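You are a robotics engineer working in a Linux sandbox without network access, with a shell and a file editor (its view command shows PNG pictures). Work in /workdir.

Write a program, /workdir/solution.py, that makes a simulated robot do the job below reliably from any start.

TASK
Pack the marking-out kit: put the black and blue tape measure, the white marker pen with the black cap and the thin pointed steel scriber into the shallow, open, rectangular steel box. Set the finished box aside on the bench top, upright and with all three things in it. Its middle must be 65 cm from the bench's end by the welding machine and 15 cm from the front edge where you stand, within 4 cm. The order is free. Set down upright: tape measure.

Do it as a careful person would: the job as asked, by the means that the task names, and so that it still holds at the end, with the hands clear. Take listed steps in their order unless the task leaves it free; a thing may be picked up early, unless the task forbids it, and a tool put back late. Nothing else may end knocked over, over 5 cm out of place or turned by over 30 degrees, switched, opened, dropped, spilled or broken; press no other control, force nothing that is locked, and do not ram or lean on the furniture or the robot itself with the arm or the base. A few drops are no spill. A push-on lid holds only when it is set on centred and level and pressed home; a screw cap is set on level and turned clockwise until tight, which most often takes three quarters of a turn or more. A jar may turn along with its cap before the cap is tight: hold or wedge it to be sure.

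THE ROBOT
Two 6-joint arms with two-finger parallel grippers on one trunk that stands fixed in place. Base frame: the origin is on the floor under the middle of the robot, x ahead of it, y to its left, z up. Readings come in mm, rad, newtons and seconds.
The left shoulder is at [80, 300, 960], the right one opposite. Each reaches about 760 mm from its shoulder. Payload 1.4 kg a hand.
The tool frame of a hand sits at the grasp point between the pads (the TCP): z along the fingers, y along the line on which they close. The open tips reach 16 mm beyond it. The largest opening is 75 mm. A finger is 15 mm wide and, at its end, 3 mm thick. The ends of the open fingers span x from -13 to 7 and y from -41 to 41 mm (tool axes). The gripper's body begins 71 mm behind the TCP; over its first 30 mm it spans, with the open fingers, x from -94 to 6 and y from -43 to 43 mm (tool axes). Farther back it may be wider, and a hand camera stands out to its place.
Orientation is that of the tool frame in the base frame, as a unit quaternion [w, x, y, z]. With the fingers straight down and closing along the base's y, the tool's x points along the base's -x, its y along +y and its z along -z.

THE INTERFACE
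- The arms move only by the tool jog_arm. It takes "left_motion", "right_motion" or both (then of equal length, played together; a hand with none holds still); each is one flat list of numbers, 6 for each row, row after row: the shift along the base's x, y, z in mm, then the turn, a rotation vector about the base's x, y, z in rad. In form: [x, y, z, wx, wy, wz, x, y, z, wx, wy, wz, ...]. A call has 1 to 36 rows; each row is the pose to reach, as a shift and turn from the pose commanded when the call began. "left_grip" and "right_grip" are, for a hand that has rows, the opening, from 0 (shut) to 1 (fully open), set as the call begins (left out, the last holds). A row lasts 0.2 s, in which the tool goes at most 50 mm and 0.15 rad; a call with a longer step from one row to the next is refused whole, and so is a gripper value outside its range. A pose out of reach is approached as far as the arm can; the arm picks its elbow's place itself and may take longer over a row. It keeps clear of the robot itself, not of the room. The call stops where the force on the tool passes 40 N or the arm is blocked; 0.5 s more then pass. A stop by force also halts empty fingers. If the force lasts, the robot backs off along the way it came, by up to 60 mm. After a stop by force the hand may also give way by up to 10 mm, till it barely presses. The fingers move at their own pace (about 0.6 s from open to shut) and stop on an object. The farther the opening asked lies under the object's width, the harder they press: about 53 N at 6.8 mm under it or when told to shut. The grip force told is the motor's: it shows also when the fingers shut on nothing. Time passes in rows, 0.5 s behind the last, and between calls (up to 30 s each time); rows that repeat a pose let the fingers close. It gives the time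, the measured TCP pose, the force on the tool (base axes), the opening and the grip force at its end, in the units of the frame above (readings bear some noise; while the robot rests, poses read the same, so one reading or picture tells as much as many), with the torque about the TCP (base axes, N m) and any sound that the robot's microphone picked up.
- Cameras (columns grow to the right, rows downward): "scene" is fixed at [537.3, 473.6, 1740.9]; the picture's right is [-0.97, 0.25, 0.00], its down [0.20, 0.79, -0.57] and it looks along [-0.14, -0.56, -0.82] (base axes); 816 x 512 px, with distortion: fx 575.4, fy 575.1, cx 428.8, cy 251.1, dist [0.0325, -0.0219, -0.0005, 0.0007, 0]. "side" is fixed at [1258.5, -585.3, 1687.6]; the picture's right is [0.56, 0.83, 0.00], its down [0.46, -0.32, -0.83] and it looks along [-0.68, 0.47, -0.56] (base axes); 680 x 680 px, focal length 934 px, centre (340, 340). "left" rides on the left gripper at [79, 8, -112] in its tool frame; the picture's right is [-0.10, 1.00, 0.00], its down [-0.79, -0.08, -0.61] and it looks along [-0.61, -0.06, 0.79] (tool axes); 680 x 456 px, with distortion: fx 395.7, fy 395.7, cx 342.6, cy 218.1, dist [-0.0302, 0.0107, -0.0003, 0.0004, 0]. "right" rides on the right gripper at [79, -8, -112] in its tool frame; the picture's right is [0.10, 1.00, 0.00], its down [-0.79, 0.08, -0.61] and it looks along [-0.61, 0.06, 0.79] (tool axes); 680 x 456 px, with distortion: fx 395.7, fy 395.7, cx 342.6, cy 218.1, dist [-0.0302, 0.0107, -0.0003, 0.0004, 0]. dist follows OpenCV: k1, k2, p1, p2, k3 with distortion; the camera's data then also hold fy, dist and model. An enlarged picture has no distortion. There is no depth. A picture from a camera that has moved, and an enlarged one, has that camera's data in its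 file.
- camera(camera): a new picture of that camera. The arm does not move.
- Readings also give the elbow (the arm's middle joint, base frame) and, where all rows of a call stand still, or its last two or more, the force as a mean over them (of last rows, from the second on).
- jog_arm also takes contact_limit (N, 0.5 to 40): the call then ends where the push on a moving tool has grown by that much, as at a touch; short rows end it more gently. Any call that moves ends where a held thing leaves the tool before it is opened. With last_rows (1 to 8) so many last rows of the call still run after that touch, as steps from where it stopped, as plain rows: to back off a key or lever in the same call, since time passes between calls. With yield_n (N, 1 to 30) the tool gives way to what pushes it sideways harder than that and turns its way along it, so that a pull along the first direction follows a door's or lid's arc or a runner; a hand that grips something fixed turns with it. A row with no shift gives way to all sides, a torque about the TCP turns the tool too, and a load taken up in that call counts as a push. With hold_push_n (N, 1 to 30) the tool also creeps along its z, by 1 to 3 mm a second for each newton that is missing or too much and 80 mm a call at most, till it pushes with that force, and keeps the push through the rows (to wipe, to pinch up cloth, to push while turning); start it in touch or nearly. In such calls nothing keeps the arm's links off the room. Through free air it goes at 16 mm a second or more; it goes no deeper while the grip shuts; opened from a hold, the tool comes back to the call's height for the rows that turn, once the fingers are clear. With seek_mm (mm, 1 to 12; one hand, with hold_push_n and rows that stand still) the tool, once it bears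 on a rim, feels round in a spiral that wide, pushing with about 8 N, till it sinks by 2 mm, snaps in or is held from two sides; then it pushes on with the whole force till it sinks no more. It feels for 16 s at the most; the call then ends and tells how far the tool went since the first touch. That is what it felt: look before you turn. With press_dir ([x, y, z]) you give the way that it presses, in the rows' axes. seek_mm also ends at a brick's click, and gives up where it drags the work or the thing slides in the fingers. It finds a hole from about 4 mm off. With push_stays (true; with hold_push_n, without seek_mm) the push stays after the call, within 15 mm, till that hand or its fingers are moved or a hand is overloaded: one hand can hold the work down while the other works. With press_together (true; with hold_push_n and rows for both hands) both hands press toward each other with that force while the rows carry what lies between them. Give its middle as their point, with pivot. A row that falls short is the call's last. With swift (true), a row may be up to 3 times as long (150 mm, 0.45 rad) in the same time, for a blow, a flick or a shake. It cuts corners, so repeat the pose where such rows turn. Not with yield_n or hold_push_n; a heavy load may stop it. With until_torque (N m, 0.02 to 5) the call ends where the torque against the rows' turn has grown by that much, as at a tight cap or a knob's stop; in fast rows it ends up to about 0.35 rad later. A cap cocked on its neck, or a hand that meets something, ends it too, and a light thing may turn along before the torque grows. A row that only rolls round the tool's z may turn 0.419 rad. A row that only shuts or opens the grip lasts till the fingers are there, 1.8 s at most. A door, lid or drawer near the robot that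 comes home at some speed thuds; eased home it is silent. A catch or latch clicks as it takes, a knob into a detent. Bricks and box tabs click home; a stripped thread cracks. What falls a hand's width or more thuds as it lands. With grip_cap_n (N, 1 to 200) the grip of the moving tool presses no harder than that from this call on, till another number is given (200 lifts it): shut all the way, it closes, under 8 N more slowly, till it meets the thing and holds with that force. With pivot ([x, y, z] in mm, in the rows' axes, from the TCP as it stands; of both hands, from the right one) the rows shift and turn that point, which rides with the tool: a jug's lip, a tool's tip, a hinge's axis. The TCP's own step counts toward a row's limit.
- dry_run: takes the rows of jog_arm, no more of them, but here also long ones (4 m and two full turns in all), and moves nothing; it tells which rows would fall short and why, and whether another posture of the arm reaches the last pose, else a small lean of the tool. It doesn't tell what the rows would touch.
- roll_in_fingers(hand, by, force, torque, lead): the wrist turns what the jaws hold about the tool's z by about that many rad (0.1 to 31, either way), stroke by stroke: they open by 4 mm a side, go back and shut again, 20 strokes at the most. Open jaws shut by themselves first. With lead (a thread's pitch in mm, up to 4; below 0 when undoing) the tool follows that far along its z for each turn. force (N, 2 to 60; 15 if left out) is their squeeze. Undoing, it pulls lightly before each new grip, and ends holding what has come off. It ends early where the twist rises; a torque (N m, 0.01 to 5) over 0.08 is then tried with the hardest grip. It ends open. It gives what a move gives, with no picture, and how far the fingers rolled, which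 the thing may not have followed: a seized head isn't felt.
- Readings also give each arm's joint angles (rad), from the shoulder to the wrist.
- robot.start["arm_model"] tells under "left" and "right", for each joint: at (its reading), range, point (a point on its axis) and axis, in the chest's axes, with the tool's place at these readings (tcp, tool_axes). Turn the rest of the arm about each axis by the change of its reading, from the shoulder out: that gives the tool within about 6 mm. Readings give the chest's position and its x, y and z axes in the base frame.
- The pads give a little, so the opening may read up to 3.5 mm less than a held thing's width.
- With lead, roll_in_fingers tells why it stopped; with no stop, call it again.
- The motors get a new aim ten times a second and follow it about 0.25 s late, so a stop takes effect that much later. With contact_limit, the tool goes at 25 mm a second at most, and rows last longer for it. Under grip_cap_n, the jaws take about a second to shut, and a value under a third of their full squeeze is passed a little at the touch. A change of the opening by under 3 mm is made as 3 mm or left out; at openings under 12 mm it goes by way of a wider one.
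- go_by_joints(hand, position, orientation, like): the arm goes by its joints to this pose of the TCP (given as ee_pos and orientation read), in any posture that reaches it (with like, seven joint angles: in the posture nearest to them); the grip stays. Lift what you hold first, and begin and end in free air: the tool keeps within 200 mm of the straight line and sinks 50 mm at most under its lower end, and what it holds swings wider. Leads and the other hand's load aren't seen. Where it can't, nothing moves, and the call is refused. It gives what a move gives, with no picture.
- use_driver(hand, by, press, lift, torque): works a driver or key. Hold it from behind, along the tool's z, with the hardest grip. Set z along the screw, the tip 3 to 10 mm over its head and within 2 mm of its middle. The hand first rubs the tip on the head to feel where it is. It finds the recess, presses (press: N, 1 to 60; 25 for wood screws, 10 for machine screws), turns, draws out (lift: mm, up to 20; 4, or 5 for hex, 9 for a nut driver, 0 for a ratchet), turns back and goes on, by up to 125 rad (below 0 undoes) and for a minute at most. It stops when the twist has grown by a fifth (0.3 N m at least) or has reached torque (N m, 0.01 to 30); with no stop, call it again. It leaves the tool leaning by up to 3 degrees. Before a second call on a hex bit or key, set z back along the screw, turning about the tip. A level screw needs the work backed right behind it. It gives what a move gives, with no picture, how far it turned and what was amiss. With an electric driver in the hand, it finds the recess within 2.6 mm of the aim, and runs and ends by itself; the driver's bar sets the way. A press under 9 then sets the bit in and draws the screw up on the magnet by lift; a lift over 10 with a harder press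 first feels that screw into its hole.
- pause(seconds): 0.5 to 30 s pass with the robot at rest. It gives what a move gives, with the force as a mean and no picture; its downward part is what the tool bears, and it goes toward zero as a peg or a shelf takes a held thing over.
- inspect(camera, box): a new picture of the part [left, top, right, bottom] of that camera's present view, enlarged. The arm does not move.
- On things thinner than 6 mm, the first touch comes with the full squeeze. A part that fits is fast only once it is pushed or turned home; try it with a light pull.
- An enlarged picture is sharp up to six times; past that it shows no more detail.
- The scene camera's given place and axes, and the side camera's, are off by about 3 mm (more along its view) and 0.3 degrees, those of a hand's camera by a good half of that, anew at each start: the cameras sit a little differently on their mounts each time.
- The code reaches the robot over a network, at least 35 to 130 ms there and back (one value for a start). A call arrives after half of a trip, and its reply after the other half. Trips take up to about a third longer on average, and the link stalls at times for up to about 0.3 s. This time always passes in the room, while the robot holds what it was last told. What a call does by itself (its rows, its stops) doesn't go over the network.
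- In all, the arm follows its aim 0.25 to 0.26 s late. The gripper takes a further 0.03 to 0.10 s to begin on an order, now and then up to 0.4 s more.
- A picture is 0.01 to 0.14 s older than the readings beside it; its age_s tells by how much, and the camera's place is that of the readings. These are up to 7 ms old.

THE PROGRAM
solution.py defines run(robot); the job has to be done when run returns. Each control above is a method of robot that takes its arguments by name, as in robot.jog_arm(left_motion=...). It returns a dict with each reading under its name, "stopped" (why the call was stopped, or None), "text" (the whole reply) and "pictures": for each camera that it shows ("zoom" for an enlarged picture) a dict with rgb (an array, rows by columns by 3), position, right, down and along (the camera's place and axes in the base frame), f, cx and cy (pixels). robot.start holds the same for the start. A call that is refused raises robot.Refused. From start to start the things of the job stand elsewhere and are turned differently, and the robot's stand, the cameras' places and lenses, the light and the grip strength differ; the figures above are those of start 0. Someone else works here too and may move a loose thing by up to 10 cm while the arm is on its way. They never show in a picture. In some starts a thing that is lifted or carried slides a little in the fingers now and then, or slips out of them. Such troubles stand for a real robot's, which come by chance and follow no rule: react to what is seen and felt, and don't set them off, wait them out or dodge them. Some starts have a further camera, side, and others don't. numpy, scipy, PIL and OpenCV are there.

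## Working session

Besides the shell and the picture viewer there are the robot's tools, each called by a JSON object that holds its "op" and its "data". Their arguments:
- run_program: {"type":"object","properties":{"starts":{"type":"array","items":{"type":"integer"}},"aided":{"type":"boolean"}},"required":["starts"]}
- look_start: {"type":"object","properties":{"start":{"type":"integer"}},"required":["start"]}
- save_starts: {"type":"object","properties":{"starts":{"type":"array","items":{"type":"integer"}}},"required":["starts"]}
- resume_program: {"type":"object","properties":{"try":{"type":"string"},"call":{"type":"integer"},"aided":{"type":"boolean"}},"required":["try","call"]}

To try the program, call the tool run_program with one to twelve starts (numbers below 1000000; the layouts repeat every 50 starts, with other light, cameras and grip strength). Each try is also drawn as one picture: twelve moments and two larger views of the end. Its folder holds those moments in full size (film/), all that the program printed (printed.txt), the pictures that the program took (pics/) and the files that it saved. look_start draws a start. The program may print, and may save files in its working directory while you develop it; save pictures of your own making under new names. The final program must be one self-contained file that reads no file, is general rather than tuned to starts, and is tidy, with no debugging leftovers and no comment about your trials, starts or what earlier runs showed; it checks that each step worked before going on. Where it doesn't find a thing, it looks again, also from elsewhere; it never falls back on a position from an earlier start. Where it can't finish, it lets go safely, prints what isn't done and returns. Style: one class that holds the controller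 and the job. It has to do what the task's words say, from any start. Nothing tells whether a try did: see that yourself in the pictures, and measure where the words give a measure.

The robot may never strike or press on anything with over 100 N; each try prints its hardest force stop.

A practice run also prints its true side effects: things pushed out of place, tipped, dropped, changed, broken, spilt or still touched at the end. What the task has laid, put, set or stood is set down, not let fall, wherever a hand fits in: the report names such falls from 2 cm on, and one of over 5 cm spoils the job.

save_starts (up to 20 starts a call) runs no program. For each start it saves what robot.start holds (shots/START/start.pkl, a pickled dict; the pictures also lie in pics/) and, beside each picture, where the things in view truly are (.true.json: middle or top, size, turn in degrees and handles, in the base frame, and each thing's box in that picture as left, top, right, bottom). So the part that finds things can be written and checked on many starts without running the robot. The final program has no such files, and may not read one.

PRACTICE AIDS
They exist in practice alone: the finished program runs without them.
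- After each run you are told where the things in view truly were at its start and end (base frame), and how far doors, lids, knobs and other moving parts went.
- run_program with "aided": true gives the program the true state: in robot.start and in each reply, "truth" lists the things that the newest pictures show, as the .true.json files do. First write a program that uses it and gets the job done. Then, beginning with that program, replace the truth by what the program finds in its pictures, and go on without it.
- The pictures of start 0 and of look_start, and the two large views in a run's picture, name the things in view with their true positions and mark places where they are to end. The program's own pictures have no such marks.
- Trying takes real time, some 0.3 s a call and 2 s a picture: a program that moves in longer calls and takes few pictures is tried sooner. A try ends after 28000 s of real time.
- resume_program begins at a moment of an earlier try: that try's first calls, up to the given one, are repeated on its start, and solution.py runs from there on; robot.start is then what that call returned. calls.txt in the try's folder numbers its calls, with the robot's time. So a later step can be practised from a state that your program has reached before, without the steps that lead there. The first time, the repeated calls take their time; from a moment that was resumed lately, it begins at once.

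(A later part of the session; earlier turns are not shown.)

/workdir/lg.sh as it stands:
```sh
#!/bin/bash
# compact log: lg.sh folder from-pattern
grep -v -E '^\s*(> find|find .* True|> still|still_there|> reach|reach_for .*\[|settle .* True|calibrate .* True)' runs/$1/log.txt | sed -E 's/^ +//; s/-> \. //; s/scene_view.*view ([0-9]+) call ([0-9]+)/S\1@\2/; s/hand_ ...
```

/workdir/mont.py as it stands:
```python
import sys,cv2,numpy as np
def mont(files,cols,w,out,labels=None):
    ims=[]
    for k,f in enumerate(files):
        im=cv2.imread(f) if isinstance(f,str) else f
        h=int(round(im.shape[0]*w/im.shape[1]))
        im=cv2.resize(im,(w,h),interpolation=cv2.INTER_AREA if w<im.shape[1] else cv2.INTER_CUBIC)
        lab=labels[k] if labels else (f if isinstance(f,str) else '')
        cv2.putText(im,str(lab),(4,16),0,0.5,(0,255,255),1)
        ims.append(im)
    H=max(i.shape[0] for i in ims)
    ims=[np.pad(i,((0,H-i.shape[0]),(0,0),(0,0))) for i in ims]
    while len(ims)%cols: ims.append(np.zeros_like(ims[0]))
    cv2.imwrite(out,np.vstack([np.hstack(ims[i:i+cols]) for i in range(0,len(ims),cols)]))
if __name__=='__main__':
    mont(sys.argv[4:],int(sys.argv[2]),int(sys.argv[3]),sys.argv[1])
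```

{"op": "resume_program", "data": {"try": "013_start104", "call": 104, "aided": true}}

```text
start 104: the program ran to its end; ended at 258 s after 43 calls; force stops 0; side effects: tape measure is still touched; picture: runs/015_start104/film.png
truly, at the start (base frame, mm): tape measure middle [531.0, -299.0, 933.0], turned 38.0 degrees; steel tray top [517.0, -108.0, 903.0], turned -170.0 degrees; scriber middle [532.0, 266.0, 905.0], turned 69.0 degrees; steel tray middle [517.0, -108.0, 915.0], turned -170.0 degrees; marker pen middle [612.0, 118.0, 909.0], turned 155.0 degrees; front strip on the welding bench top [500.0, -120.0, 900.0], turned -90.0 degrees
truly, at the end (base frame, mm): tape measure middle [525.0, -302.0, 934.0], turned 40.0 degrees; steel tray top [517.0, -108.0, 903.0], turned -170.0 degrees; scriber middle [548.0, -111.0, 908.0], turned -29.0 degrees; steel tray middle [517.0, -108.0, 915.0], turned -170.0 degrees; marker pen middle [468.0, -118.0, 913.0], turned 153.0 degrees; front strip on the welding bench top [500.0, -120.0, 900.0], turned -90.0 degrees; scouring pad middle [770.0, -380.0, 905.0], turned -5.0 degrees; aluminium bracket middle [791.0, 39.0, 938.0], turned -110.0 degrees
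gripped [ 527.4 -300.3  948. ] 32.0 60.1 [-1.1  0.1  1.5] (array([ 530., -297.,  934.]), array([ 6.7,  1.5, 12.9]))
lifted [ 527.4 -301.5  949. ] 32.0 59.5 [ 6.5 -1.2 -1.4] (array([ 530., -297.,  934.]), array([ 6.9,  2.6, 14.1]))
lifted [ 519.2 -301.1  953. ] 32.0 59.5 [ 9.7 -1.4 -1.6] (array([ 521., -297.,  937.]), array([ 8. ,  2.6, 14.3]))
lifted [ 518.  -301.4  965.7] 32.0 60.1 [ 1.9  0.4 -2.9] (array([ 521., -297.,  950.]), array([ 7.2,  2.4, 14.7]))
lifted [ 518.5 -301.2  979.2] 32.0 60.3 [ 1.3  0.7 -4. ] (array([ 521., -297.,  963.]), array([ 8.2,  2.9, 14.5]))
gripped [ 526.4 -301.3  948.9] 32.0 59.9 [-2.3  1.4  0.3] (array([ 527., -299.,  934.]), array([ 8.9,  2. , 12. ]))
lifted [ 525.8 -300.4  950.2] 32.0 59.7 [ 5.1 -0.2 -2.2] (array([ 527., -299.,  934.]), array([ 9.9,  0.9, 13. ]))
lifted [ 521.9 -301.1  959.4] 32.0 59.6 [-2.3  0.6  0.4] (array([ 522., -299.,  934.]), array([16.6,  2.7, 19.2]))
lifted [ 520.7 -300.7  969.6] 32.0 59.1 [ 3.  -1.  -2.4] (array([ 521., -300.,  944.]), array([17.5,  1.8, 18.6]))
lifted [ 519.3 -300.7  983.1] 32.0 59.4 [ 4.3  0.  -3.2] (array([ 520., -300.,  957.]), array([17.9,  2.1, 18.9]))
gripped [ 527.9 -299.5  948.4] 31.8 59.8 [-2.4  0.2 -0.1] (array([ 525., -301.,  934.]), array([12.3,  1.1,  8.1]))
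lifted [ 526.8 -300.5  949.4] 31.8 59.9 [ 1.1 -0.6 -3.6] (array([ 524., -301.,  934.]), array([12.4,  1.8,  9.3]))
lifted [ 523.2 -301.   956.2] 31.8 59.9 [ 3.9 -1.  -2.5] (array([ 521., -302.,  940.]), array([12.9,  1.2, 10.1]))
lifted [ 521.6 -300.5  969. ] 31.8 60.4 [ 8.1 -2.7 -2. ] (array([ 519., -302.,  953.]), array([13.3,  1.3,  9.3]))
lifted [ 520.5 -301.5  984. ] 31.8 60.4 [-3.7  0.6 -5.1] (array([ 519., -302.,  968.]), array([12.5,  1.8, 10. ]))
gripped [ 528.3 -300.1  949.1] 32.0 60.1 [-4.6  0.5  0.4] (array([ 525., -302.,  934.]), array([13.2,  1.1,  8.2]))
```

```bash
cd /workdir; ./lg.sh 013_start111 '> pack marker' 1500 | head -17 | cut -c1-330;  ./lg.sh 013_start108 '> pack scriber' 1500 | head -14 | cut -c1-420; grep -E 'settle' runs/013_start111/log.txt | sed -n 5,24p
```

```text
> pack marker call 57|S28@59|c box r130 0.82 0.73 0.71 [531.0, -53.5, 1.8] err [4.0, 7.0, 0.0] z915|S29@60|c marker r130 0.81 0.59 0.50 [690.5, 131.1, 1.6] err [1.0, -1.0, -1.0] z909|S30@61|c tape r130 0.89 0.79 0.54 rival 0.51 [603.2, -267.3, 0.5] err [-2.0, 9.0, 0.0] z933
plan marker 903.00 [690.5, 131.1, 1.6] cost 6.4 left pick 4.4 tilt 50 ahead -10 open 64 put [553.2, -17.3, 2.1]
> carry marker . call 61|calibrate left -> False [0.4, -2.0, 1.2, -1.0, 0.9, 0.2]|Hl31@63|refined marker 0.81 [7.6, 5.4, 2.1]|grip left 64.00 -> True F [-2.1, 0.7, 0.0] open 63.7 call 64|settle left -> False miss [3.2, -0.9, 15.7]|reach_for left marker 64.00 -> None |carry marker -> None |S32@71|c box r130 0.82 0.74 0.71 [531.1,
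plan marker 903.00 [690.5, 131.1, 1.6] cost 6.4 left pick 4.4 tilt 50 ahead -10 open 64 put [553.3, -17.3, 2.1]
> carry marker . call 73|calibrate left -> False [0.4, -2.0, 1.2, -1.0, 0.9, 0.2]|Hl35@75|refined marker 0.80 [6.95, 5.35, 2.06]|grip left 64.00 -> True F [-2.1, 0.5, 0.6] open 63.7 call 76|settle left -> False miss [0.6, -0.7, 12.6]|reach_for left marker 64.00 -> None |carry marker -> None |S36@83|c box r130 0.82 0.75 0.74 [531
plan marker 903.00 [690.5, 131.1, 1.6] cost 6.4 left pick 4.4 tilt 50 ahead -10 open 64 put [553.3, -17.3, 2.1]
> carry marker . call 85|calibrate left -> False [0.4, -2.0, 1.2, -1.0, 0.9, 0.2]|Hl39@87|refined marker 0.80 [7.0, 5.4, 2.8]|grip left 64.00 -> True F [-3.4, -0.1, 0.5] open 63.7 call 88|settle left -> False miss [-0.6, -1.2, -11.1]|reach_for left marker 64.00 -> None |carry marker -> None |S40@99|c box r130 0.82 0.73 0.72 [531
plan marker 903.00 [690.5, 131.1, 1.6] cost 6.4 left pick 4.4 tilt 50 ahead -10 open 64 put [553.4, -17.2, 2.1]
> carry marker . call 101|calibrate left -> False [0.4, -2.0, 1.2, -1.0, 0.9, 0.2]|Hl43@103|refined marker 0.76 [8.0, 2.4, 3.4]|grip left 64.00 -> True F [-2.8, 0.4, 0.3] open 63.7 call 104|settle left -> False miss [6.8, -2.2, 24.1]|reach_for left marker 64.00 -> None |carry marker -> None |S44@111|c box r130 0.82 0.73 0.72 [53
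plan marker 903.00 [690.5, 131.1, 1.6] cost 6.3 left pick 4.4 tilt 50 ahead -10 open 64 put [553.1, -17.5, 2.1]
> carry marker . call 113|calibrate left -> False [0.4, -2.0, 1.2, -1.0, 0.9, 0.2]|Hl47@115|refined marker 0.80 [6.2, 7.3, 2.8]|grip left 64.00 -> True F [-6.1, 0.5, -1.6] open 63.7 call 116|settle left -> False miss [6.9, -2.1, 25.5]|reach_for left marker 64.00 -> None |carry marker -> None |S48@122|c box r130 0.82 0.75 0.74 [5
plan marker 903.00 [690.5, 131.1, 1.6] cost 6.3 left pick 4.4 tilt 50 ahead -10 open 64 put [551.8, -17.6, 2.1]
> carry marker . call 124|calibrate left -> False [0.4, -2.0, 1.2, -1.0, 0.9, 0.2]|Hl51@126|refined marker 0.79 [7.3, 3.4, 2.8]|grip left 64.00 -> True F [-7.3, -0.1, -0.9] open 63.7 call 127|settle left -> False miss [7.3, -2.5, 19.8]|reach_for left marker 64.00 -> None |carry marker -> None |S52@133|c box r130 0.82 0.75 0.73 [
plan marker 903.00 [690.5, 131.1, 1.6] cost 6.3 left pick 4.4 tilt 50 ahead -10 open 64 put [551.8, -17.6, 2.1]
> carry marker . call 135|calibrate left -> False [0.4, -2.0, 1.2, -1.0, 0.9, 0.2]|Hl55@137|refined marker 0.72 [8.0, 2.4, 4.1]|grip left 64.00 -> True F [-5.1, 0.3, -0.8] open 63.7 call 138|settle left -> False miss [6.1, 0.1, 10.8]|reach_for left marker 64.00 -> None |carry marker -> None |S56@144|c box r130 0.82 0.75 0.73 [52
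plan marker 903.00 [690.5, 131.1, 1.6] cost 6.3 left pick 4.4 tilt 50 ahead -10 open 64 put [551.9, -17.6, 2.1]
> carry marker . call 146|calibrate left -> False [0.4, -2.0, 1.2, -1.0, 0.9, 0.2]|Hl59@148|refined marker 0.80 [7.6, 4.4, 2.8]|grip left 64.00 -> True F [-6.3, 0.2, -1.8] open 63.7 call 149|touch [2.18, -1.02, 6.09] F [0.0, 1.2, 4.9]|grip left 0.00 -> True F [0.1, 0.6, 3.4] open 15.4 call 158|calibrate left -> False [0.4, -2.0,
> pack scriber call 29|S18@30|c box r130 0.82 0.71 0.63 [448.6, -37.4, 1.6] err [-9.0, -1.0, -0.0] z915|S19@31|c scriber r130 0.84 0.77 0.20 [476.9, 225.1, 1.7] err [-11.0, 3.0, -1.0] z905|S20@32|c marker r130 0.77 0.71 0.43 [593.3, 36.3, 4.7] err [-11.0, 4.0, -3.0] z909|S21@33|c tape r130 0.85 0.78 0.75 rival 0.42 [438.3, -251.3, 2.4] err [-9.0, -3.0, 4.0] z933
plan scriber 903.00 [476.9, 225.1, 1.7] cost 0.5 left pick 0.4 tilt 20 ahead -10 open 42 put [457.9, -21.9, 1.7]
> carry scriber . call 33|Hl22@35|refined scriber 0.81 [2.33, 3.56, 0.69]|grip left 42.00 -> True F [-3.9, 0.4, -1.8] open 42.0 call 36|touch [3.73, -1.27, -3.15] F [4.7, 0.1, 5.9]|grip left 0.00 -> True F [2.8, -0.2, 6.1] open 7.4 call 44|Hl23@47|refined box 0.48 [0.19, 4.78, -4.41]|S24@48|refined box 0.22 [4.4, 7.8, 5.6]|set_down -> False |S25@50|c box r130 0.84 0.77 0.59 [448.6, -36.8, 1.6] err [-9.0, -1.0, -0.0] 
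plan scriber 903.00 [476.9, 225.1, 1.7] cost 0.4 left pick 0.4 tilt 20 ahead -10 open 42 put [467.9, -20.9, 1.9]|Hl26@52|refined box 0.59 [1.39, -2.3, 0.0]|S27@53|refined box 0.51 [4.63, 3.75, 2.41]
STOP 55 stopped in row 3 (left hand): the force on the tool changed by as much as was asked; the commanded pose now lies on the row's line, as far along as the tool got|settle left -> False miss [0.7, 0.6, 28.7]|touch [3.57, -2.55, 2.38] F [7.4, -5.2, 4.8]|set_down -> True |grip left 21.00 -> True F [3.4, -2.2, 2.3] open 21.4 call 57|carry scriber -> None |S28@60|c box r130 0.82 0.81 0.71 [448.6, -37.4, 1.6] err [-9.
> pack marker call 62|S30@64|c box r130 0.83 0.71 0.65 [448.6, -37.4, 1.6] err [-9.0, -1.0, -0.0] z915|S31@65|c marker r130 0.77 0.71 0.44 [593.3, 36.3, 4.7] err [-11.0, 4.0, -3.0] z909|S32@66|c tape r130 0.85 0.75 0.71 rival 0.44 [438.3, -251.3, 2.4] err [-9.0, -3.0, 4.0] z933
plan marker 903.00 [593.3, 36.3, 4.7] cost 2.3 left pick 1.7 tilt 50 ahead -10 open 52 put [427.2, -8.3, 5.0]
> carry marker . call 66|Hl33@68|refined marker 0.42 [3.86, 5.83, 2.75]|S34@69|refined marker 0.29 [-11.8, -8.1, 14.4]|reach_for left marker 52.00 -> None |carry marker -> None |S35@71|c box r130 0.83 0.71 0.64 [448.6, -37.4, 1.6] err [-9.0, -1.0, -0.0] z915|S36@72|c marker r130 0.77 0.71 0.43 [593.3, 36.3, 4.7] err [-11.0, 4.0, -3.0] z909|S37@73|c tape r130 0.85 0.77 0.75 rival 0.42 [438.3, -251.3, 2.4] err [-9.0, -
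plan marker 903.00 [593.3, 36.3, 4.7] cost 2.3 left pick 1.7 tilt 50 ahead -10 open 52 put [427.2, -8.3, 5.0]
> carry marker . call 73|Hl38@75|refined marker 0.41 [4.46, 5.84, 2.75]|S39@76|refined marker 0.31 [-13.4, -6.4, 15.8]|grip left 52.00 -> True F [-1.5, 0.3, 0.1] open 52.0 call 77|settle left -> False miss [-1.5, -0.4, -11.2]|reach_for left marker 52.00 -> None |carry marker -> None |S40@85|c box r130 0.83 0.70 0.64 [448.6, -37.4, 1.6] err [-9.0, -1.0, -0.0] z915|S41@86|c marker r130 0.77 0.72 0.52 [593.3, 36.3, 4.7]
plan marker 903.00 [593.3, 36.3, 4.7] cost 2.3 left pick 1.7 tilt 50 ahead -10 open 52 put [427.2, -8.3, 5.0]
> carry marker . call 87|Hl43@89|refined marker 0.41 [3.86, 5.83, 2.75]|S44@90|refined marker 0.26 [-7.9, -7.2, 11.0]|reach_for left marker 52.00 -> None |carry marker -> None |S45@92|c box r130 0.83 0.71 0.64 [448.6, -37.4, 1.6] err [-9.0, -1.0, -0.0] z915|S46@93|c marker r130 0.77 0.71 0.44 [593.3, 36.3, 4.7] err [-11.0, 4.0, -3.0] z909|S47@94|c tape r130 0.85 0.75 0.59 rival 0.42 [438.3, -251.3, 2.4] err [-9.0, -3
plan marker 903.00 [593.3, 36.3, 4.7] cost 2.3 left pick 1.7 tilt 50 ahead -10 open 52 put [427.2, -8.3, 5.0]
> carry marker . call 94|Hl48@96|refined marker 0.42 [4.47, 4.84, 2.75]|S49@97|refined marker 0.26 [-3.97, -1.84, 4.13]|grip left 52.00 -> True F [-6.2, 0.3, -2.5] open 52.0 call 98|touch [1.3, -1.3, -7.5] F [6.9, 1.8, 6.2]|grip left 0.00 -> True F [-5.6, 2.1, 1.1] open 15.6 call 104|calibrate left -> False [-1.4, 3.2, -3.8, 2.7, 0.3, 2.4]|Hl50@107|refined box 0.45 [7.6, 13.7, -0.8]|S51@108|refined box 0.32 [2.34, 1.
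       settle left -> True miss [0.27, -1.17, 0.27]
       settle left -> False miss [3.2, -0.9, 15.7]
       settle left -> True miss [-0.38, -0.28, -1.57]
       settle left -> False miss [0.6, -0.7, 12.6]
       settle left -> True miss [-0.07, -0.99, -1.97]
       settle left -> False miss [-0.6, -1.2, -11.1]
       settle left -> True miss [1.14, -0.08, -0.93]
       settle left -> False miss [6.8, -2.2, 24.1]
       settle left -> True miss [-0.71, 0.13, -0.87]
       settle left -> False miss [6.9, -2.1, 25.5]
       settle left -> True miss [1.67, -0.36, 1.0]
       settle left -> False miss [7.3, -2.5, 19.8]
       settle left -> True miss [0.59, -0.98, 0.85]
       settle left -> False miss [6.1, 0.1, 10.8]
       settle left -> True miss [-0.97, -0.79, -0.2]
       settle left -> True miss [0.33, -0.68, 2.51]
     settle left -> True miss [0.8, 0.21, -2.47]
     settle left -> True miss [-0.56, -0.02, -0.43]
       settle right -> True miss [1.46, 0.61, 0.5]
       settle right -> True miss [0.22, 1.03, -0.25]
```

```bash
cd /workdir; python3 vw.py 3 520 013_start111:32,35,38 013_start108:23,24,33,34,41,42
```

```text
(no output)
```

View /workdir/v/a.png

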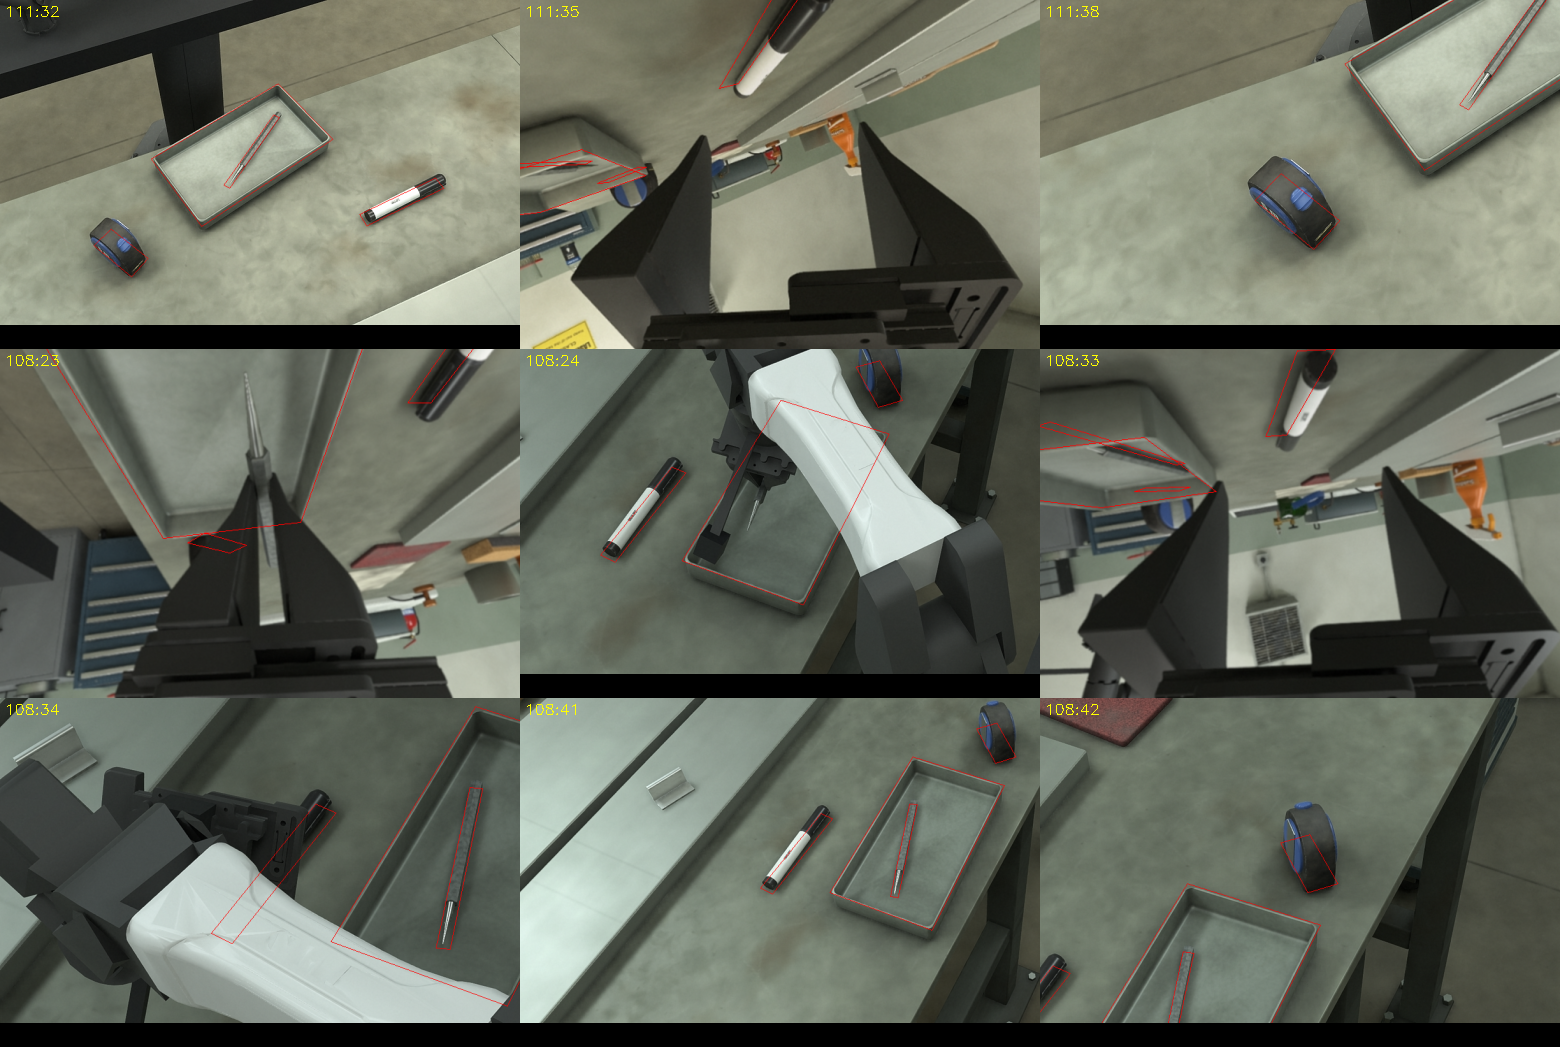

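```bash
cd /workdir; python3 vw.py 3 520 013_start104:59,60,61,77,79,87
```

```text
(no output)
```

View /workdir/v/a.png

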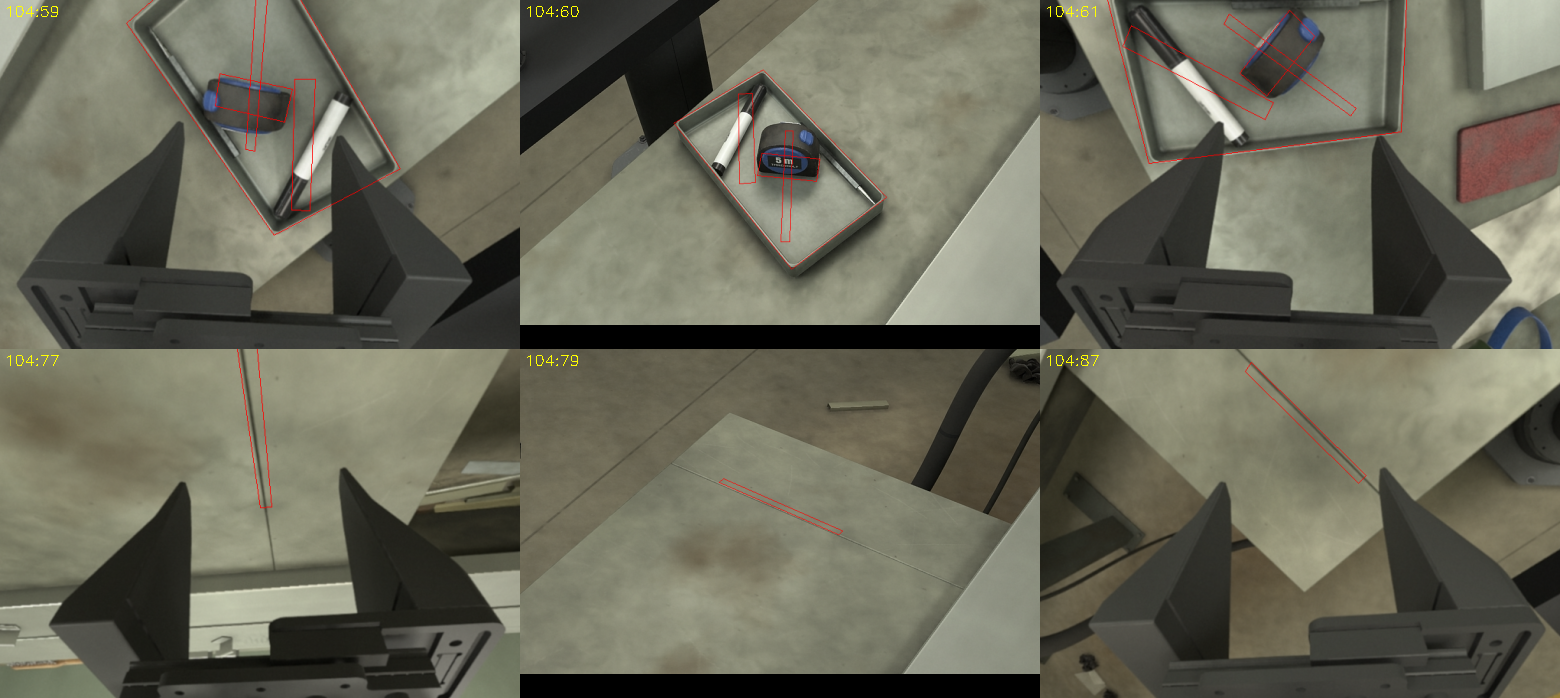

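```bash
cd /workdir; ls; wc -l src/*; cat src/1_geometry.py src/4_planning.py
```

```text
body.py
build.sh
c1.py
c2.py
c3.py
c4.py
cal.pkl
common.py
dev.sh
e1.py
ed.py
ev.py
i1.py
i2.py
i3.py
i4.py
i5.py
i6.py
k1.py
k2.py
k3.py
kin.py
lg.sh
m1.py
mont.py
p1.py
p2.py
pics
r1.py
replay.py
runs
shots
sol.py
solution.py
src
src_bak1
start0
t1.py
t2.py
tab.py
tv.py
tv2.py
v
vw.py
  157 src/1_geometry.py
  241 src/2_vision.py
   70 src/3_bench.py
  233 src/4_planning.py
  548 src/5_control.py
   31 src/dev_collect.py
   61 src/dev_log.py
   15 src/dev_slide.py
   21 src/dev_touch.py
 1377 total
"""Packs the marking-out kit into the steel box and sets the box aside on the bench.

Lengths are in mm, angles in rad, all in the robot's base frame. A place on the bench is
(x, y, yaw); a pose of a hand is its grasp point and its rotation matrix.
"""
from types import SimpleNamespace

import cv2
import numpy as np
from scipy.optimize import least_squares
from scipy.spatial.transform import Rotation

# The job and its things.
FROM_END, FROM_FRONT, TOLERANCE = 650.0, 150.0, 40.0
BENCH, BOX_FLOOR, WALL = 900.0, 903.0, 2.5
FREE_DEPTH = 350.0  # farther from the front edge the bench is taken up by the welder's work
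ORDER = ("scriber", "marker", "tape")
SIZE = {"box": (240.0, 135.0, 30.0), "tape": (72.0, 32.0, 66.0), "fallen tape": (66.0, 68.0, 32.0),
        "marker": (135.0, 19.0, 18.0), "scriber": (150.0, 10.0, 10.0)}

# The arms: base yaw, shoulder, elbow, wrist pitch, wrist sway and roll.
SIDE = {"left": 1.0, "right": -1.0}
OTHER = {"left": "right", "right": "left"}
UPPER_ARM, FOREARM, KINK, WRIST = 264.0, 252.2, 0.240, 74.0
WRIST_IN_TOOL = np.array([-44.0, 0.0, -166.3])
JOINT_LOW = np.array([-1.9, -0.9, 0.48, -1.536, -1.536, -2.059])
JOINT_HIGH = np.array([1.9, 1.9, 2.9, 1.536, 1.536, 2.059])
WIDEST = 75.0
UP = np.array([0.0, 0.0, 1.0])


# ---------------------------------------------------------------- geometry

def turn(vector):
    return Rotation.from_rotvec(vector).as_matrix()


def length(vectors):
    return np.linalg.norm(vectors, axis=-1)


def unit(vectors):
    return vectors / length(vectors)[..., None]


def level(yaw):
    """The horizontal unit vector with this heading."""
    return np.stack([np.cos(yaw), np.sin(yaw), np.zeros_like(yaw)], -1)


def wrap(angle, period=2 * np.pi):
    return (angle + period / 2) % period - period / 2


def combos(*axes):
    """Every combination of the given values, one to a row."""
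    return np.stack(np.meshgrid(*axes, indexing="ij"), -1).reshape(-1, len(axes)).astype(float)


def placed(places, points):
    """Points given in a thing's own frame, for each of the places: (places, points, 3)."""
    cos, sin = np.cos(places[:, 2:]), np.sin(places[:, 2:])
    x, y, z = points.T
    return np.stack([places[:, :1] + cos * x - sin * y, places[:, 1:2] + sin * x + cos * y, z + 0 * cos], -1)


def within(place, points):
    """The x and y of points in the frame of a place."""
    cos, sin = np.cos(place[2]), np.sin(place[2])
    x, y = points[..., 0] - place[0], points[..., 1] - place[1]
    return cos * x + sin * y, cos * y - sin * x


def forms_of(name):
    """The names of the ways in which a thing may stand or lie."""
    return ("tape", "fallen tape") if name.endswith("tape") else (name,)


def in_base(balls, point, frame):
    """Balls (x, y, z, radius) of the tool frame, at a pose of the tool."""
    return np.c_[point + balls[:, :3] @ frame.T, balls[:, 3]]


def nearer_hand(place):
    return "left" if place[1] > 0 else "right"


def shoulder_of(hand):
    return np.array([60.0, 300.0 * SIDE[hand], 960.0])


def joints_for(hand, point, frame):
    """Joint angles for tool poses. Out of reach, the elbow comes out straight."""
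    wrist = point + frame @ WRIST_IN_TOOL - shoulder_of(hand)
    yaw = np.arctan2(wrist[..., 1], wrist[..., 0])
    out, z = level(yaw), frame[..., 2]
    pitch = np.arctan2((z * out).sum(-1), z[..., 2]) % (2 * np.pi)
    sway = np.arcsin(np.clip((z * np.cross(UP, out)).sum(-1), -1, 1))
    far = length(wrist[..., :2]) - 20.0 - WRIST * np.sin(pitch)
    high = wrist[..., 2] - WRIST * np.cos(pitch)
    bend = np.arccos(np.clip((far ** 2 + high ** 2 - UPPER_ARM ** 2 - FOREARM ** 2) / (2 * UPPER_ARM * FOREARM), -1, 1))
    shoulder = np.arctan2(far, high) - np.arctan2(FOREARM * np.sin(bend), UPPER_ARM + FOREARM * np.cos(bend))
    unrolled = np.cos(pitch)[..., None] * out - np.sin(pitch)[..., None] * UP
    roll = np.arctan2(-(unrolled * frame[..., 1]).sum(-1), (unrolled * frame[..., 0]).sum(-1))
    return np.stack([yaw, shoulder, bend + KINK, pitch - shoulder - bend - KINK, sway, roll], -1)


def chain_for(hand, joints):
    """The shoulder, elbow, wrist pitch axis and wrist middle, and the tool's frame."""
    shoulder, elbow, wrist, sway, roll = (joints[..., k, None] for k in range(1, 6))
    out, pitch = level(joints[..., 0]), shoulder + elbow + wrist

    def ray(angle):
        return np.sin(angle) * out + np.cos(angle) * UP

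    links = [shoulder_of(hand) + 20.0 * out, UPPER_ARM * ray(shoulder),
             FOREARM * ray(shoulder + elbow - KINK), WRIST * ray(pitch)]
    z = np.cos(sway) * ray(pitch) + np.sin(sway) * np.cross(UP, out)
    unrolled = ray(pitch + np.pi / 2)
    x = np.cos(roll) * unrolled + np.sin(roll) * np.cross(z, unrolled)
    return np.cumsum(links, axis=0), np.stack([x, np.cross(z, x), z], -1)


def pose_for(hand, joints):
    chain, frame = chain_for(hand, joints)
    return chain[-1] - frame @ WRIST_IN_TOOL, frame


def aimed(heading, tilt, lean):
    """Tool frames: fingers down, swung toward the heading by tilt, then sideways by lean."""
    angles = np.stack(np.broadcast_arrays(heading, lean, -tilt), -1)
    return Rotation.from_euler("ZXY", angles).as_matrix() * np.array([-1.0, 1.0, -1.0])


def hand_balls(hand, opening):
    """The fingers, the gripper's body and its camera as balls (x, y, z, radius) in the tool frame."""
    balls = []
    for z in (13.0, 7.0, 0.0, -8.0, -17.0, -27.0, -38.0, -50.0, -63.0):
        thick = np.interp(-z, (-16, 0, 24, 50), (3, 5, 12, 21))
        back = np.interp(-z, (-16, 0, 24, 50, 60), (-7, -14, -32, -60, -94))
        radius = max(3.0, 0.55 * thick)
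        for x in np.linspace(back + radius, 7 - radius, int((7 - back) / (radius + 6)) + 1):
            balls += [(x, side * (opening + thick) / 2, z, radius) for side in (1, -1)]
    balls += [(x, y, -78.0, 18.0) for x in (-76, -44, -10) for y in (-30, -10, 10, 30)]
    balls += [(-44.0, 0.0, z, 36.0) for z in (-110, -140, -170)]
    balls += [(x, 8 * SIDE[hand], -124.0, 8.0) for x in (10, 35, 60)]
    return np.array(balls + [(85.0, 8 * SIDE[hand], -120.0, 15.0)])


def arm_balls(hand, joints, opening):
    """The whole arm as balls in the base frame."""
    chain = chain_for(hand, joints)[0]
    links = [(chain[0] - 80 * UP, chain[0]), *zip(chain, chain[1:])]
    motor = chain[3] + 50 * np.cross(chain[3] - chain[2], np.cross(UP, level(joints[0]))) / WRIST
    middles = np.vstack([np.linspace(a, b, 7) for a, b in links] + [motor])
    return np.vstack([np.c_[middles, np.full(len(middles), 56.0)], in_base(hand_balls(hand, opening), *pose_for(hand, joints))])


# ---------------------------------------------------------------- planning

TILTS = np.radians([-30, -15, 0, 10, 20, 28, 35, 41, 46, 50])
PLAY = 11.0  # how much wider than a thing the fingers open to let go of it


def grasp(openings, tips, along=(0,), skew=(0,), lean=(0,), run_ups=(0,)):
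    """How a thing may be taken: how wide open, with the tips how high, where along it, how many degrees
    askew and leaning, and after sliding in along it from how far."""
    return SimpleNamespace(openings=openings, tips=tips, along=along, skew=skew, lean=lean, run_ups=run_ups)


GRIPS = {"scriber": grasp((26, 42, 60), 0.0, (-60, -45, -30, -10, 10, 30), (0, 15, 30, 45), (0, 4)),
         "marker": grasp((34, 52, 64, 75), 1.0, (-55, -45, -30, -10, 10, 30, 45, 55), (0, 15, 28, 38, 46), (0, 12)),
         "tape": grasp((52, 75), 28.0, skew=(0, 12, 24)),
         "fallen tape": grasp((75,), 6.0, along=(6,), run_ups=(0, 20, 40)),
         "box": grasp((18, 32), 6.0)}


def both_ways(degrees):
    return np.radians(np.unique(np.r_[degrees, np.negative(degrees)]))


def block_of(name, place):
    """A thing as a block: x, y, yaw, half length, half width and the height of its top."""
    return (*place, SIZE[name][0] / 2, SIZE[name][1] / 2, BOX_FLOOR + SIZE[name][2])


def walls_of(place):
    long, wide, high = SIZE["box"][0] / 2, SIZE["box"][1] / 2, BENCH + SIZE["box"][2]
    middles = placed(place[None], np.array([(0, wide - 1, 0), (0, 1 - wide, 0), (long - 1, 0, 0), (1 - long, 0, 0)]))[0]
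    return [(x, y, place[2] + k // 2 * np.pi / 2, (long, wide)[k // 2], WALL / 2, high) for k, (x, y, _) in enumerate(middles)]


def outlines(name, places):
    """Points all over the foot of a thing, out to its outline, for each of the places."""
    return placed(places, combos(*(np.linspace(-size / 2, size / 2, int(size / 22) + 2) for size in SIZE[name][:2]), [BENCH]))


def load_balls(name, place, floor, point, frame):
    """A thing that stands at the place, as balls in the frame of a tool at this pose."""
    radius = min(SIZE[name]) / 2
    grid = combos(*(np.linspace(radius - size / 2, size / 2 - radius, int(size / radius) - 1) for size in SIZE[name]))
    middles = placed(place[None], grid + (floor + SIZE[name][2] / 2) * UP)[0]
    return np.c_[(middles - point) @ frame, np.full(len(grid), 1.2 * radius)]


def gaps(points, radii, blocks):
    """The least distance between each set of balls and the blocks; below zero where they overlap."""
    least = np.full(points.shape[:-2], 999.0)
    for block in blocks:
        x, y = within(block, points)
        beyond = np.stack([np.abs(x) - block[3], np.abs(y) - block[4], points[..., 2] - block[5]], -1)
        distance = length(np.maximum(beyond, 0)) + np.minimum(beyond.max(-1), 0) - radii
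        least = np.minimum(least, distance.min(-1))
    return least


def hand_gaps(hand, points, frames, opening, blocks):
    """How far the hand at these poses is from the blocks and, but for its fingers, from the bench top."""
    balls = hand_balls(hand, opening)
    middles = points[:, None] + balls[:, :3] @ frames.transpose(0, 2, 1)
    above = (middles[..., 2] - balls[:, 3])[:, balls[:, 2] < -30].min(1) - BOX_FLOOR
    return np.minimum(gaps(middles, balls[:, 3], blocks), above + 3)


def tightness(gap, wanted):
    """The cost of having less room than wanted."""
    return np.where(gap < 1.5, np.inf, 4 * np.maximum(1 - gap / wanted, 0) ** 2)


def strain(joints):
    """The cost of being near the joints' limits."""
    spare = np.minimum(joints - JOINT_LOW, JOINT_HIGH - joints) / [0.3, 0.3, 0.35, 0.2, 0.2, 0.2]
    return np.where(spare.min(-1) < 0, np.inf, 1.5 * (np.maximum(1 - spare, 0) ** 2).sum(-1))


def stance(spots, tips, headings, tilts, leans, opening):
    """Tool poses with the fingers' ends on either side of the spots and their lowest corner at the height of tips."""
    frames = aimed(headings, tilts, leans)
    points = spots - 12 * frames[..., 2]
    lowest = points[:, 2] + (frames[:, 2] @ combos((-7, 7), (-opening / 2 - 3, opening / 2 + 3), [16]).T).min(1)
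    rising = unit(UP - frames[:, 2:, 1] * frames[..., 1])
    return points + rising * ((tips - lowest) / rising[:, 2])[:, None], frames


def hoisted(hand, joints, height):
    """The posture with the hand raised by turning the shoulder alone, which is always within reach."""
    radius = length((pose_for(hand, joints)[0] - shoulder_of(hand))[..., :2]) - 20
    raised = np.array(joints)
    raised[..., 1] -= np.arcsin(np.minimum(height / radius, 0.7))
    return raised


def table(**columns):
    """The options, one to a row, that aren't ruled out, the cheapest first."""
    cost = columns["cost"]
    columns = {key: values if np.ndim(values) else np.full(len(cost), values) for key, values in columns.items()}
    order = np.argsort(cost)[:np.isfinite(cost).sum()]
    return np.rec.fromarrays([values[order] for values in columns.values()],
                             [(key, float, values.shape[1:]) for key, values in columns.items()])


def checked(hand, offsets, poses, opening, blocks, cost, wanted=10.0, most=2500):
    """Joint angles for the poses, and their cost with that of strain and of tight room added."""
    joints = joints_for(hand, *poses)
    cost = cost + strain(joints - np.minimum(offsets, [9, 9, 0.08, 9, 9, 9]))
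    best = np.argsort(cost)[:min(most, np.isfinite(cost).sum())]
    room = np.full(len(cost), np.inf)
    room[best] = tightness(hand_gaps(hand, poses[0][best], poses[1][best], opening, blocks), wanted)
    return joints, cost + room


def pick_options(hand, offsets, name, place, floor, blocks, front):
    """The ways to take a thing. Closing on it askew turns it to the heading of the hand."""
    grip, found = GRIPS[name], []
    along, flip, skew, tilt, lean, run_up = combos(grip.along, (0, np.pi), both_ways(grip.skew), TILTS, both_ways(grip.lean), grip.run_ups).T
    spots = np.r_[place[:2], floor + SIZE[name][2] / 2] + along[:, None] * level(place[2])
    cost = (along / 50) ** 2 + (skew / 0.4) ** 2 + (lean != 0) + 0.6 * (tilt / 0.7) ** 2 + (run_up.max() - run_up) / 10
    cost += 2 * np.clip((front + 15 - spots[:, 0]) / 15, 0, 2)
    for opening in grip.openings:
        points, frames = stance(spots, floor + grip.tips, place[2] + flip + skew, tilt, lean, opening)
        joints, total = checked(hand, offsets, (points, frames), opening, [*blocks, block_of(name, place)], cost)
        if run_up.any():
            joints, total = checked(hand, offsets, (points - run_up[:, None] * level(place[2]), frames), opening, blocks, total)
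        found.append(table(cost=total + opening / 200, joints=joints, opening=opening, run_up=run_up, ahead=along * np.cos(flip),
                           flip=flip, tilt=tilt, tips=grip.tips, width=SIZE[name][1]))
    found = np.sort(np.concatenate(found), order="cost").view(np.recarray)
    return found[np.sort(np.unique(np.c_[found.ahead, found.tilt], axis=0, return_index=True)[1])][:30]


def righting(picks):
    """The picks of a fallen tape from which a quarter turn stands it up, as they hold it after that turn."""
    picks = picks.copy()
    wanted = picks.tilt - np.cos(picks.flip) * np.pi / 2
    picks.tilt = np.clip(wanted, np.radians(-41), np.radians(53))
    picks.cost += ((wanted - picks.tilt) / 0.1) ** 2
    picks.ahead, picks.flip, picks.tips = 0.0, np.pi / 2, 19.0
    return picks[np.abs(wanted - picks.tilt) < 0.16]


def put_options(hand, offsets, name, picks, spots, floor, blocks):
    """The ways to set a thing, taken as in one of the picks, down at one of the spots (x, y, yaw, cost)."""
    opening = min(picks.width[0] + PLAY, WIDEST)
    pick, spot, lean = combos(np.arange(len(picks)), np.arange(len(spots)), both_ways(GRIPS[name].lean)).T
    held, (x, y, yaw, cost) = picks[pick.astype(int)], spots[spot.astype(int)].T
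    middles = np.c_[x, y, np.full(len(x), floor + SIZE[name][2] / 2)] + held.ahead[:, None] * level(yaw + held.flip)
    poses = stance(middles, floor + held.tips, yaw + held.flip, held.tilt, lean, opening)
    joints, cost = checked(hand, offsets, poses, opening, blocks, cost + held.cost + 3 * np.abs(lean))
    return table(cost=cost, joints=joints, pick=pick, place=np.c_[x, y, yaw])


def free_spots(name, places, blocks, front):
    """Those of the places at which the thing has room and is borne by the bench, with the cost of tight room."""
    feet = outlines(name, places)
    cost = tightness(gaps(feet, 0.0, blocks) - 4, 13.0) + np.where(places[:, 0] < front + 20, np.inf, 0)
    cost += np.clip((front + 10 - feet[..., 0].min(1)) / 25, 0, 2)
    return np.c_[places, cost][np.isfinite(cost)]


def box_spots(name, box, blocks, front):
    """Places for a thing inside the box."""
    yaws = np.radians(np.arange(0, 360, 15 if name == "tape" else 7.5))
    inside = combos(np.arange(-90, 91, 15), np.arange(-40, 41, 10), yaws)
    inside = inside[(np.abs(outlines(name, inside)[..., :2]) < np.array(SIZE["box"][:2]) / 2 - 8).all((1, 2))]
    places = placed(box[None], inside * [1, 1, 0])[0] + (inside[:, 2:] + box[2]) * UP
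    return free_spots(name, places, blocks, front)


def ease(name, spots, hand, tilts=TILTS):
    """The cost of reaching each of the spots with the one of these tilts that suits it best."""
    spot, tilt = combos(np.arange(len(spots)), tilts).T
    x, y, heading = spots[spot.astype(int), :3].T
    poses = stance(np.c_[x, y, BENCH + 0 * x], BENCH + GRIPS[name].tips, heading, tilt, 0.0, 0.0)
    cost = strain(joints_for(hand, *poses)) + 0.6 * (tilt / 0.7) ** 2
    return cost.reshape(len(spots), len(tilts)).min(1)


def bench_spots(name, near, hand, blocks, front):
    """Roomy places on the bench top, the cheaper the nearer they are and the more ways the hand has to take the thing there."""
    places = combos(np.arange(front + 25, front + 260, 25), np.arange(-480, 481, 40), np.radians(np.arange(0, 360, 20)))
    spots = free_spots(name, places, [(*block[:3], block[3] + 35, block[4] + 35, block[5]) for block in blocks], front)
    outward = unit(spots[:, :2] - shoulder_of(hand)[:2])
    spots[:, 3] += length(spots[:, :2] - near[:2]) / 300 + length(level(spots[:, 2])[:, :2] - outward)
    for tilt in TILTS[[4, 6, 8]]:
        spots[:, 3] += np.minimum(ease(name, spots, hand, [tilt]), 4)
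    return spots


def crowding(name, spots, later, later_spots, hand):
    """For each spot of a thing, the cost of the best spot that it leaves for a later thing, which this hand is nearer to."""
    if not len(later_spots):
        return 0.0
    feet = outlines(later, later_spots[:, :3])
    cost = later_spots[:, 3] + np.minimum(ease(later, later_spots, hand), ease(later, later_spots, OTHER[hand]) + 3)
    left = np.array([(cost + tightness(gaps(feet, 0.0, [block_of(name, spot[:3])]) - 8, 13.0)).min() for spot in spots])
    return np.minimum(left, 8.0)


def away_from(block, box, front):
    """A point near by to take the box to, so that there is room round the block."""
    targets = box + combos(np.arange(-120, 121, 40), np.arange(-120, 121, 40), [0])
    feet = outlines("box", targets)
    worth = np.minimum(gaps(feet, 0.0, [block]), 80) - length(targets - box) / 10
    worth[(feet[..., 0].min(1) < front - 25) | (feet[..., 0].max(1) > front + FREE_DEPTH - 15)] = -np.inf
    return targets[worth.argmax(), :2]


def shift_options(hand, offsets, box, target, contents, loose, front):
    """The ways to pinch a wall of the box and take it all or part of the way to the target."""
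    long, wide = np.array(SIZE["box"][:2]) / 2 - 1
    holds = np.vstack([combos(np.arange(-90, 91, 30), (-wide, wide), (0, np.pi), TILTS),
                       combos((-long, long), (-36, 0, 36), (-np.pi / 2, np.pi / 2), TILTS)])

    def poses(boxes, holds):
        spots = boxes * [1, 1, 0] + holds[:, :1] * level(boxes[:, 2]) + holds[:, 1:2] * level(boxes[:, 2] + np.pi / 2)
        return stance(spots + BENCH * UP, BENCH + GRIPS["box"].tips, boxes[:, 2] + holds[:, 2], holds[:, 3], 0.0, 0.0)

    tries = [checked(hand, offsets, poses(box[None], holds), opening, [*walls_of(box), *contents, *loose],
                     length(holds[:, :2]) / 50 + 0.4 * (holds[:, 3] / 0.7) ** 2, wanted=11.0) for opening in GRIPS["box"].openings]
    costs = np.array([cost for _, cost in tries])
    swing, share = combos(np.radians(np.arange(-75, 76, 15)), (1, 0.7, 0.4)).T
    ways = box + np.linspace(0, 1, 7)[1:, None] * np.c_[share[:, None] * (target - box[:2]), swing][:, None]
    feet = outlines("box", ways.reshape(-1, 3)).reshape(len(ways), -1, 3)
    limit = max(front + FREE_DEPTH - 15, outlines("box", box[None])[..., 0].max())
    rest = (1 - share) * length(target - box[:2]) / 8 + 1.5 * np.abs(swing)
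    rest += np.where((feet[..., 0].max(1) > limit) | (gaps(feet, 0.0, loose) < 4), np.inf, 0)

    hold, way = combos(np.flatnonzero(np.isfinite(costs.min(0))), np.arange(len(ways))).astype(int).T
    route = joints_for(hand, *poses(ways[way].reshape(-1, 3), np.repeat(holds[hold], 6, 0))).reshape(-1, 6, 6)
    return table(cost=costs.min(0)[hold] + rest[way] + strain(route - offsets).max(1), joints=tries[0][0][hold], route=route,
                 opening=np.take(GRIPS["box"].openings, costs.argmin(0)[hold]), place=ways[way, -1])
```

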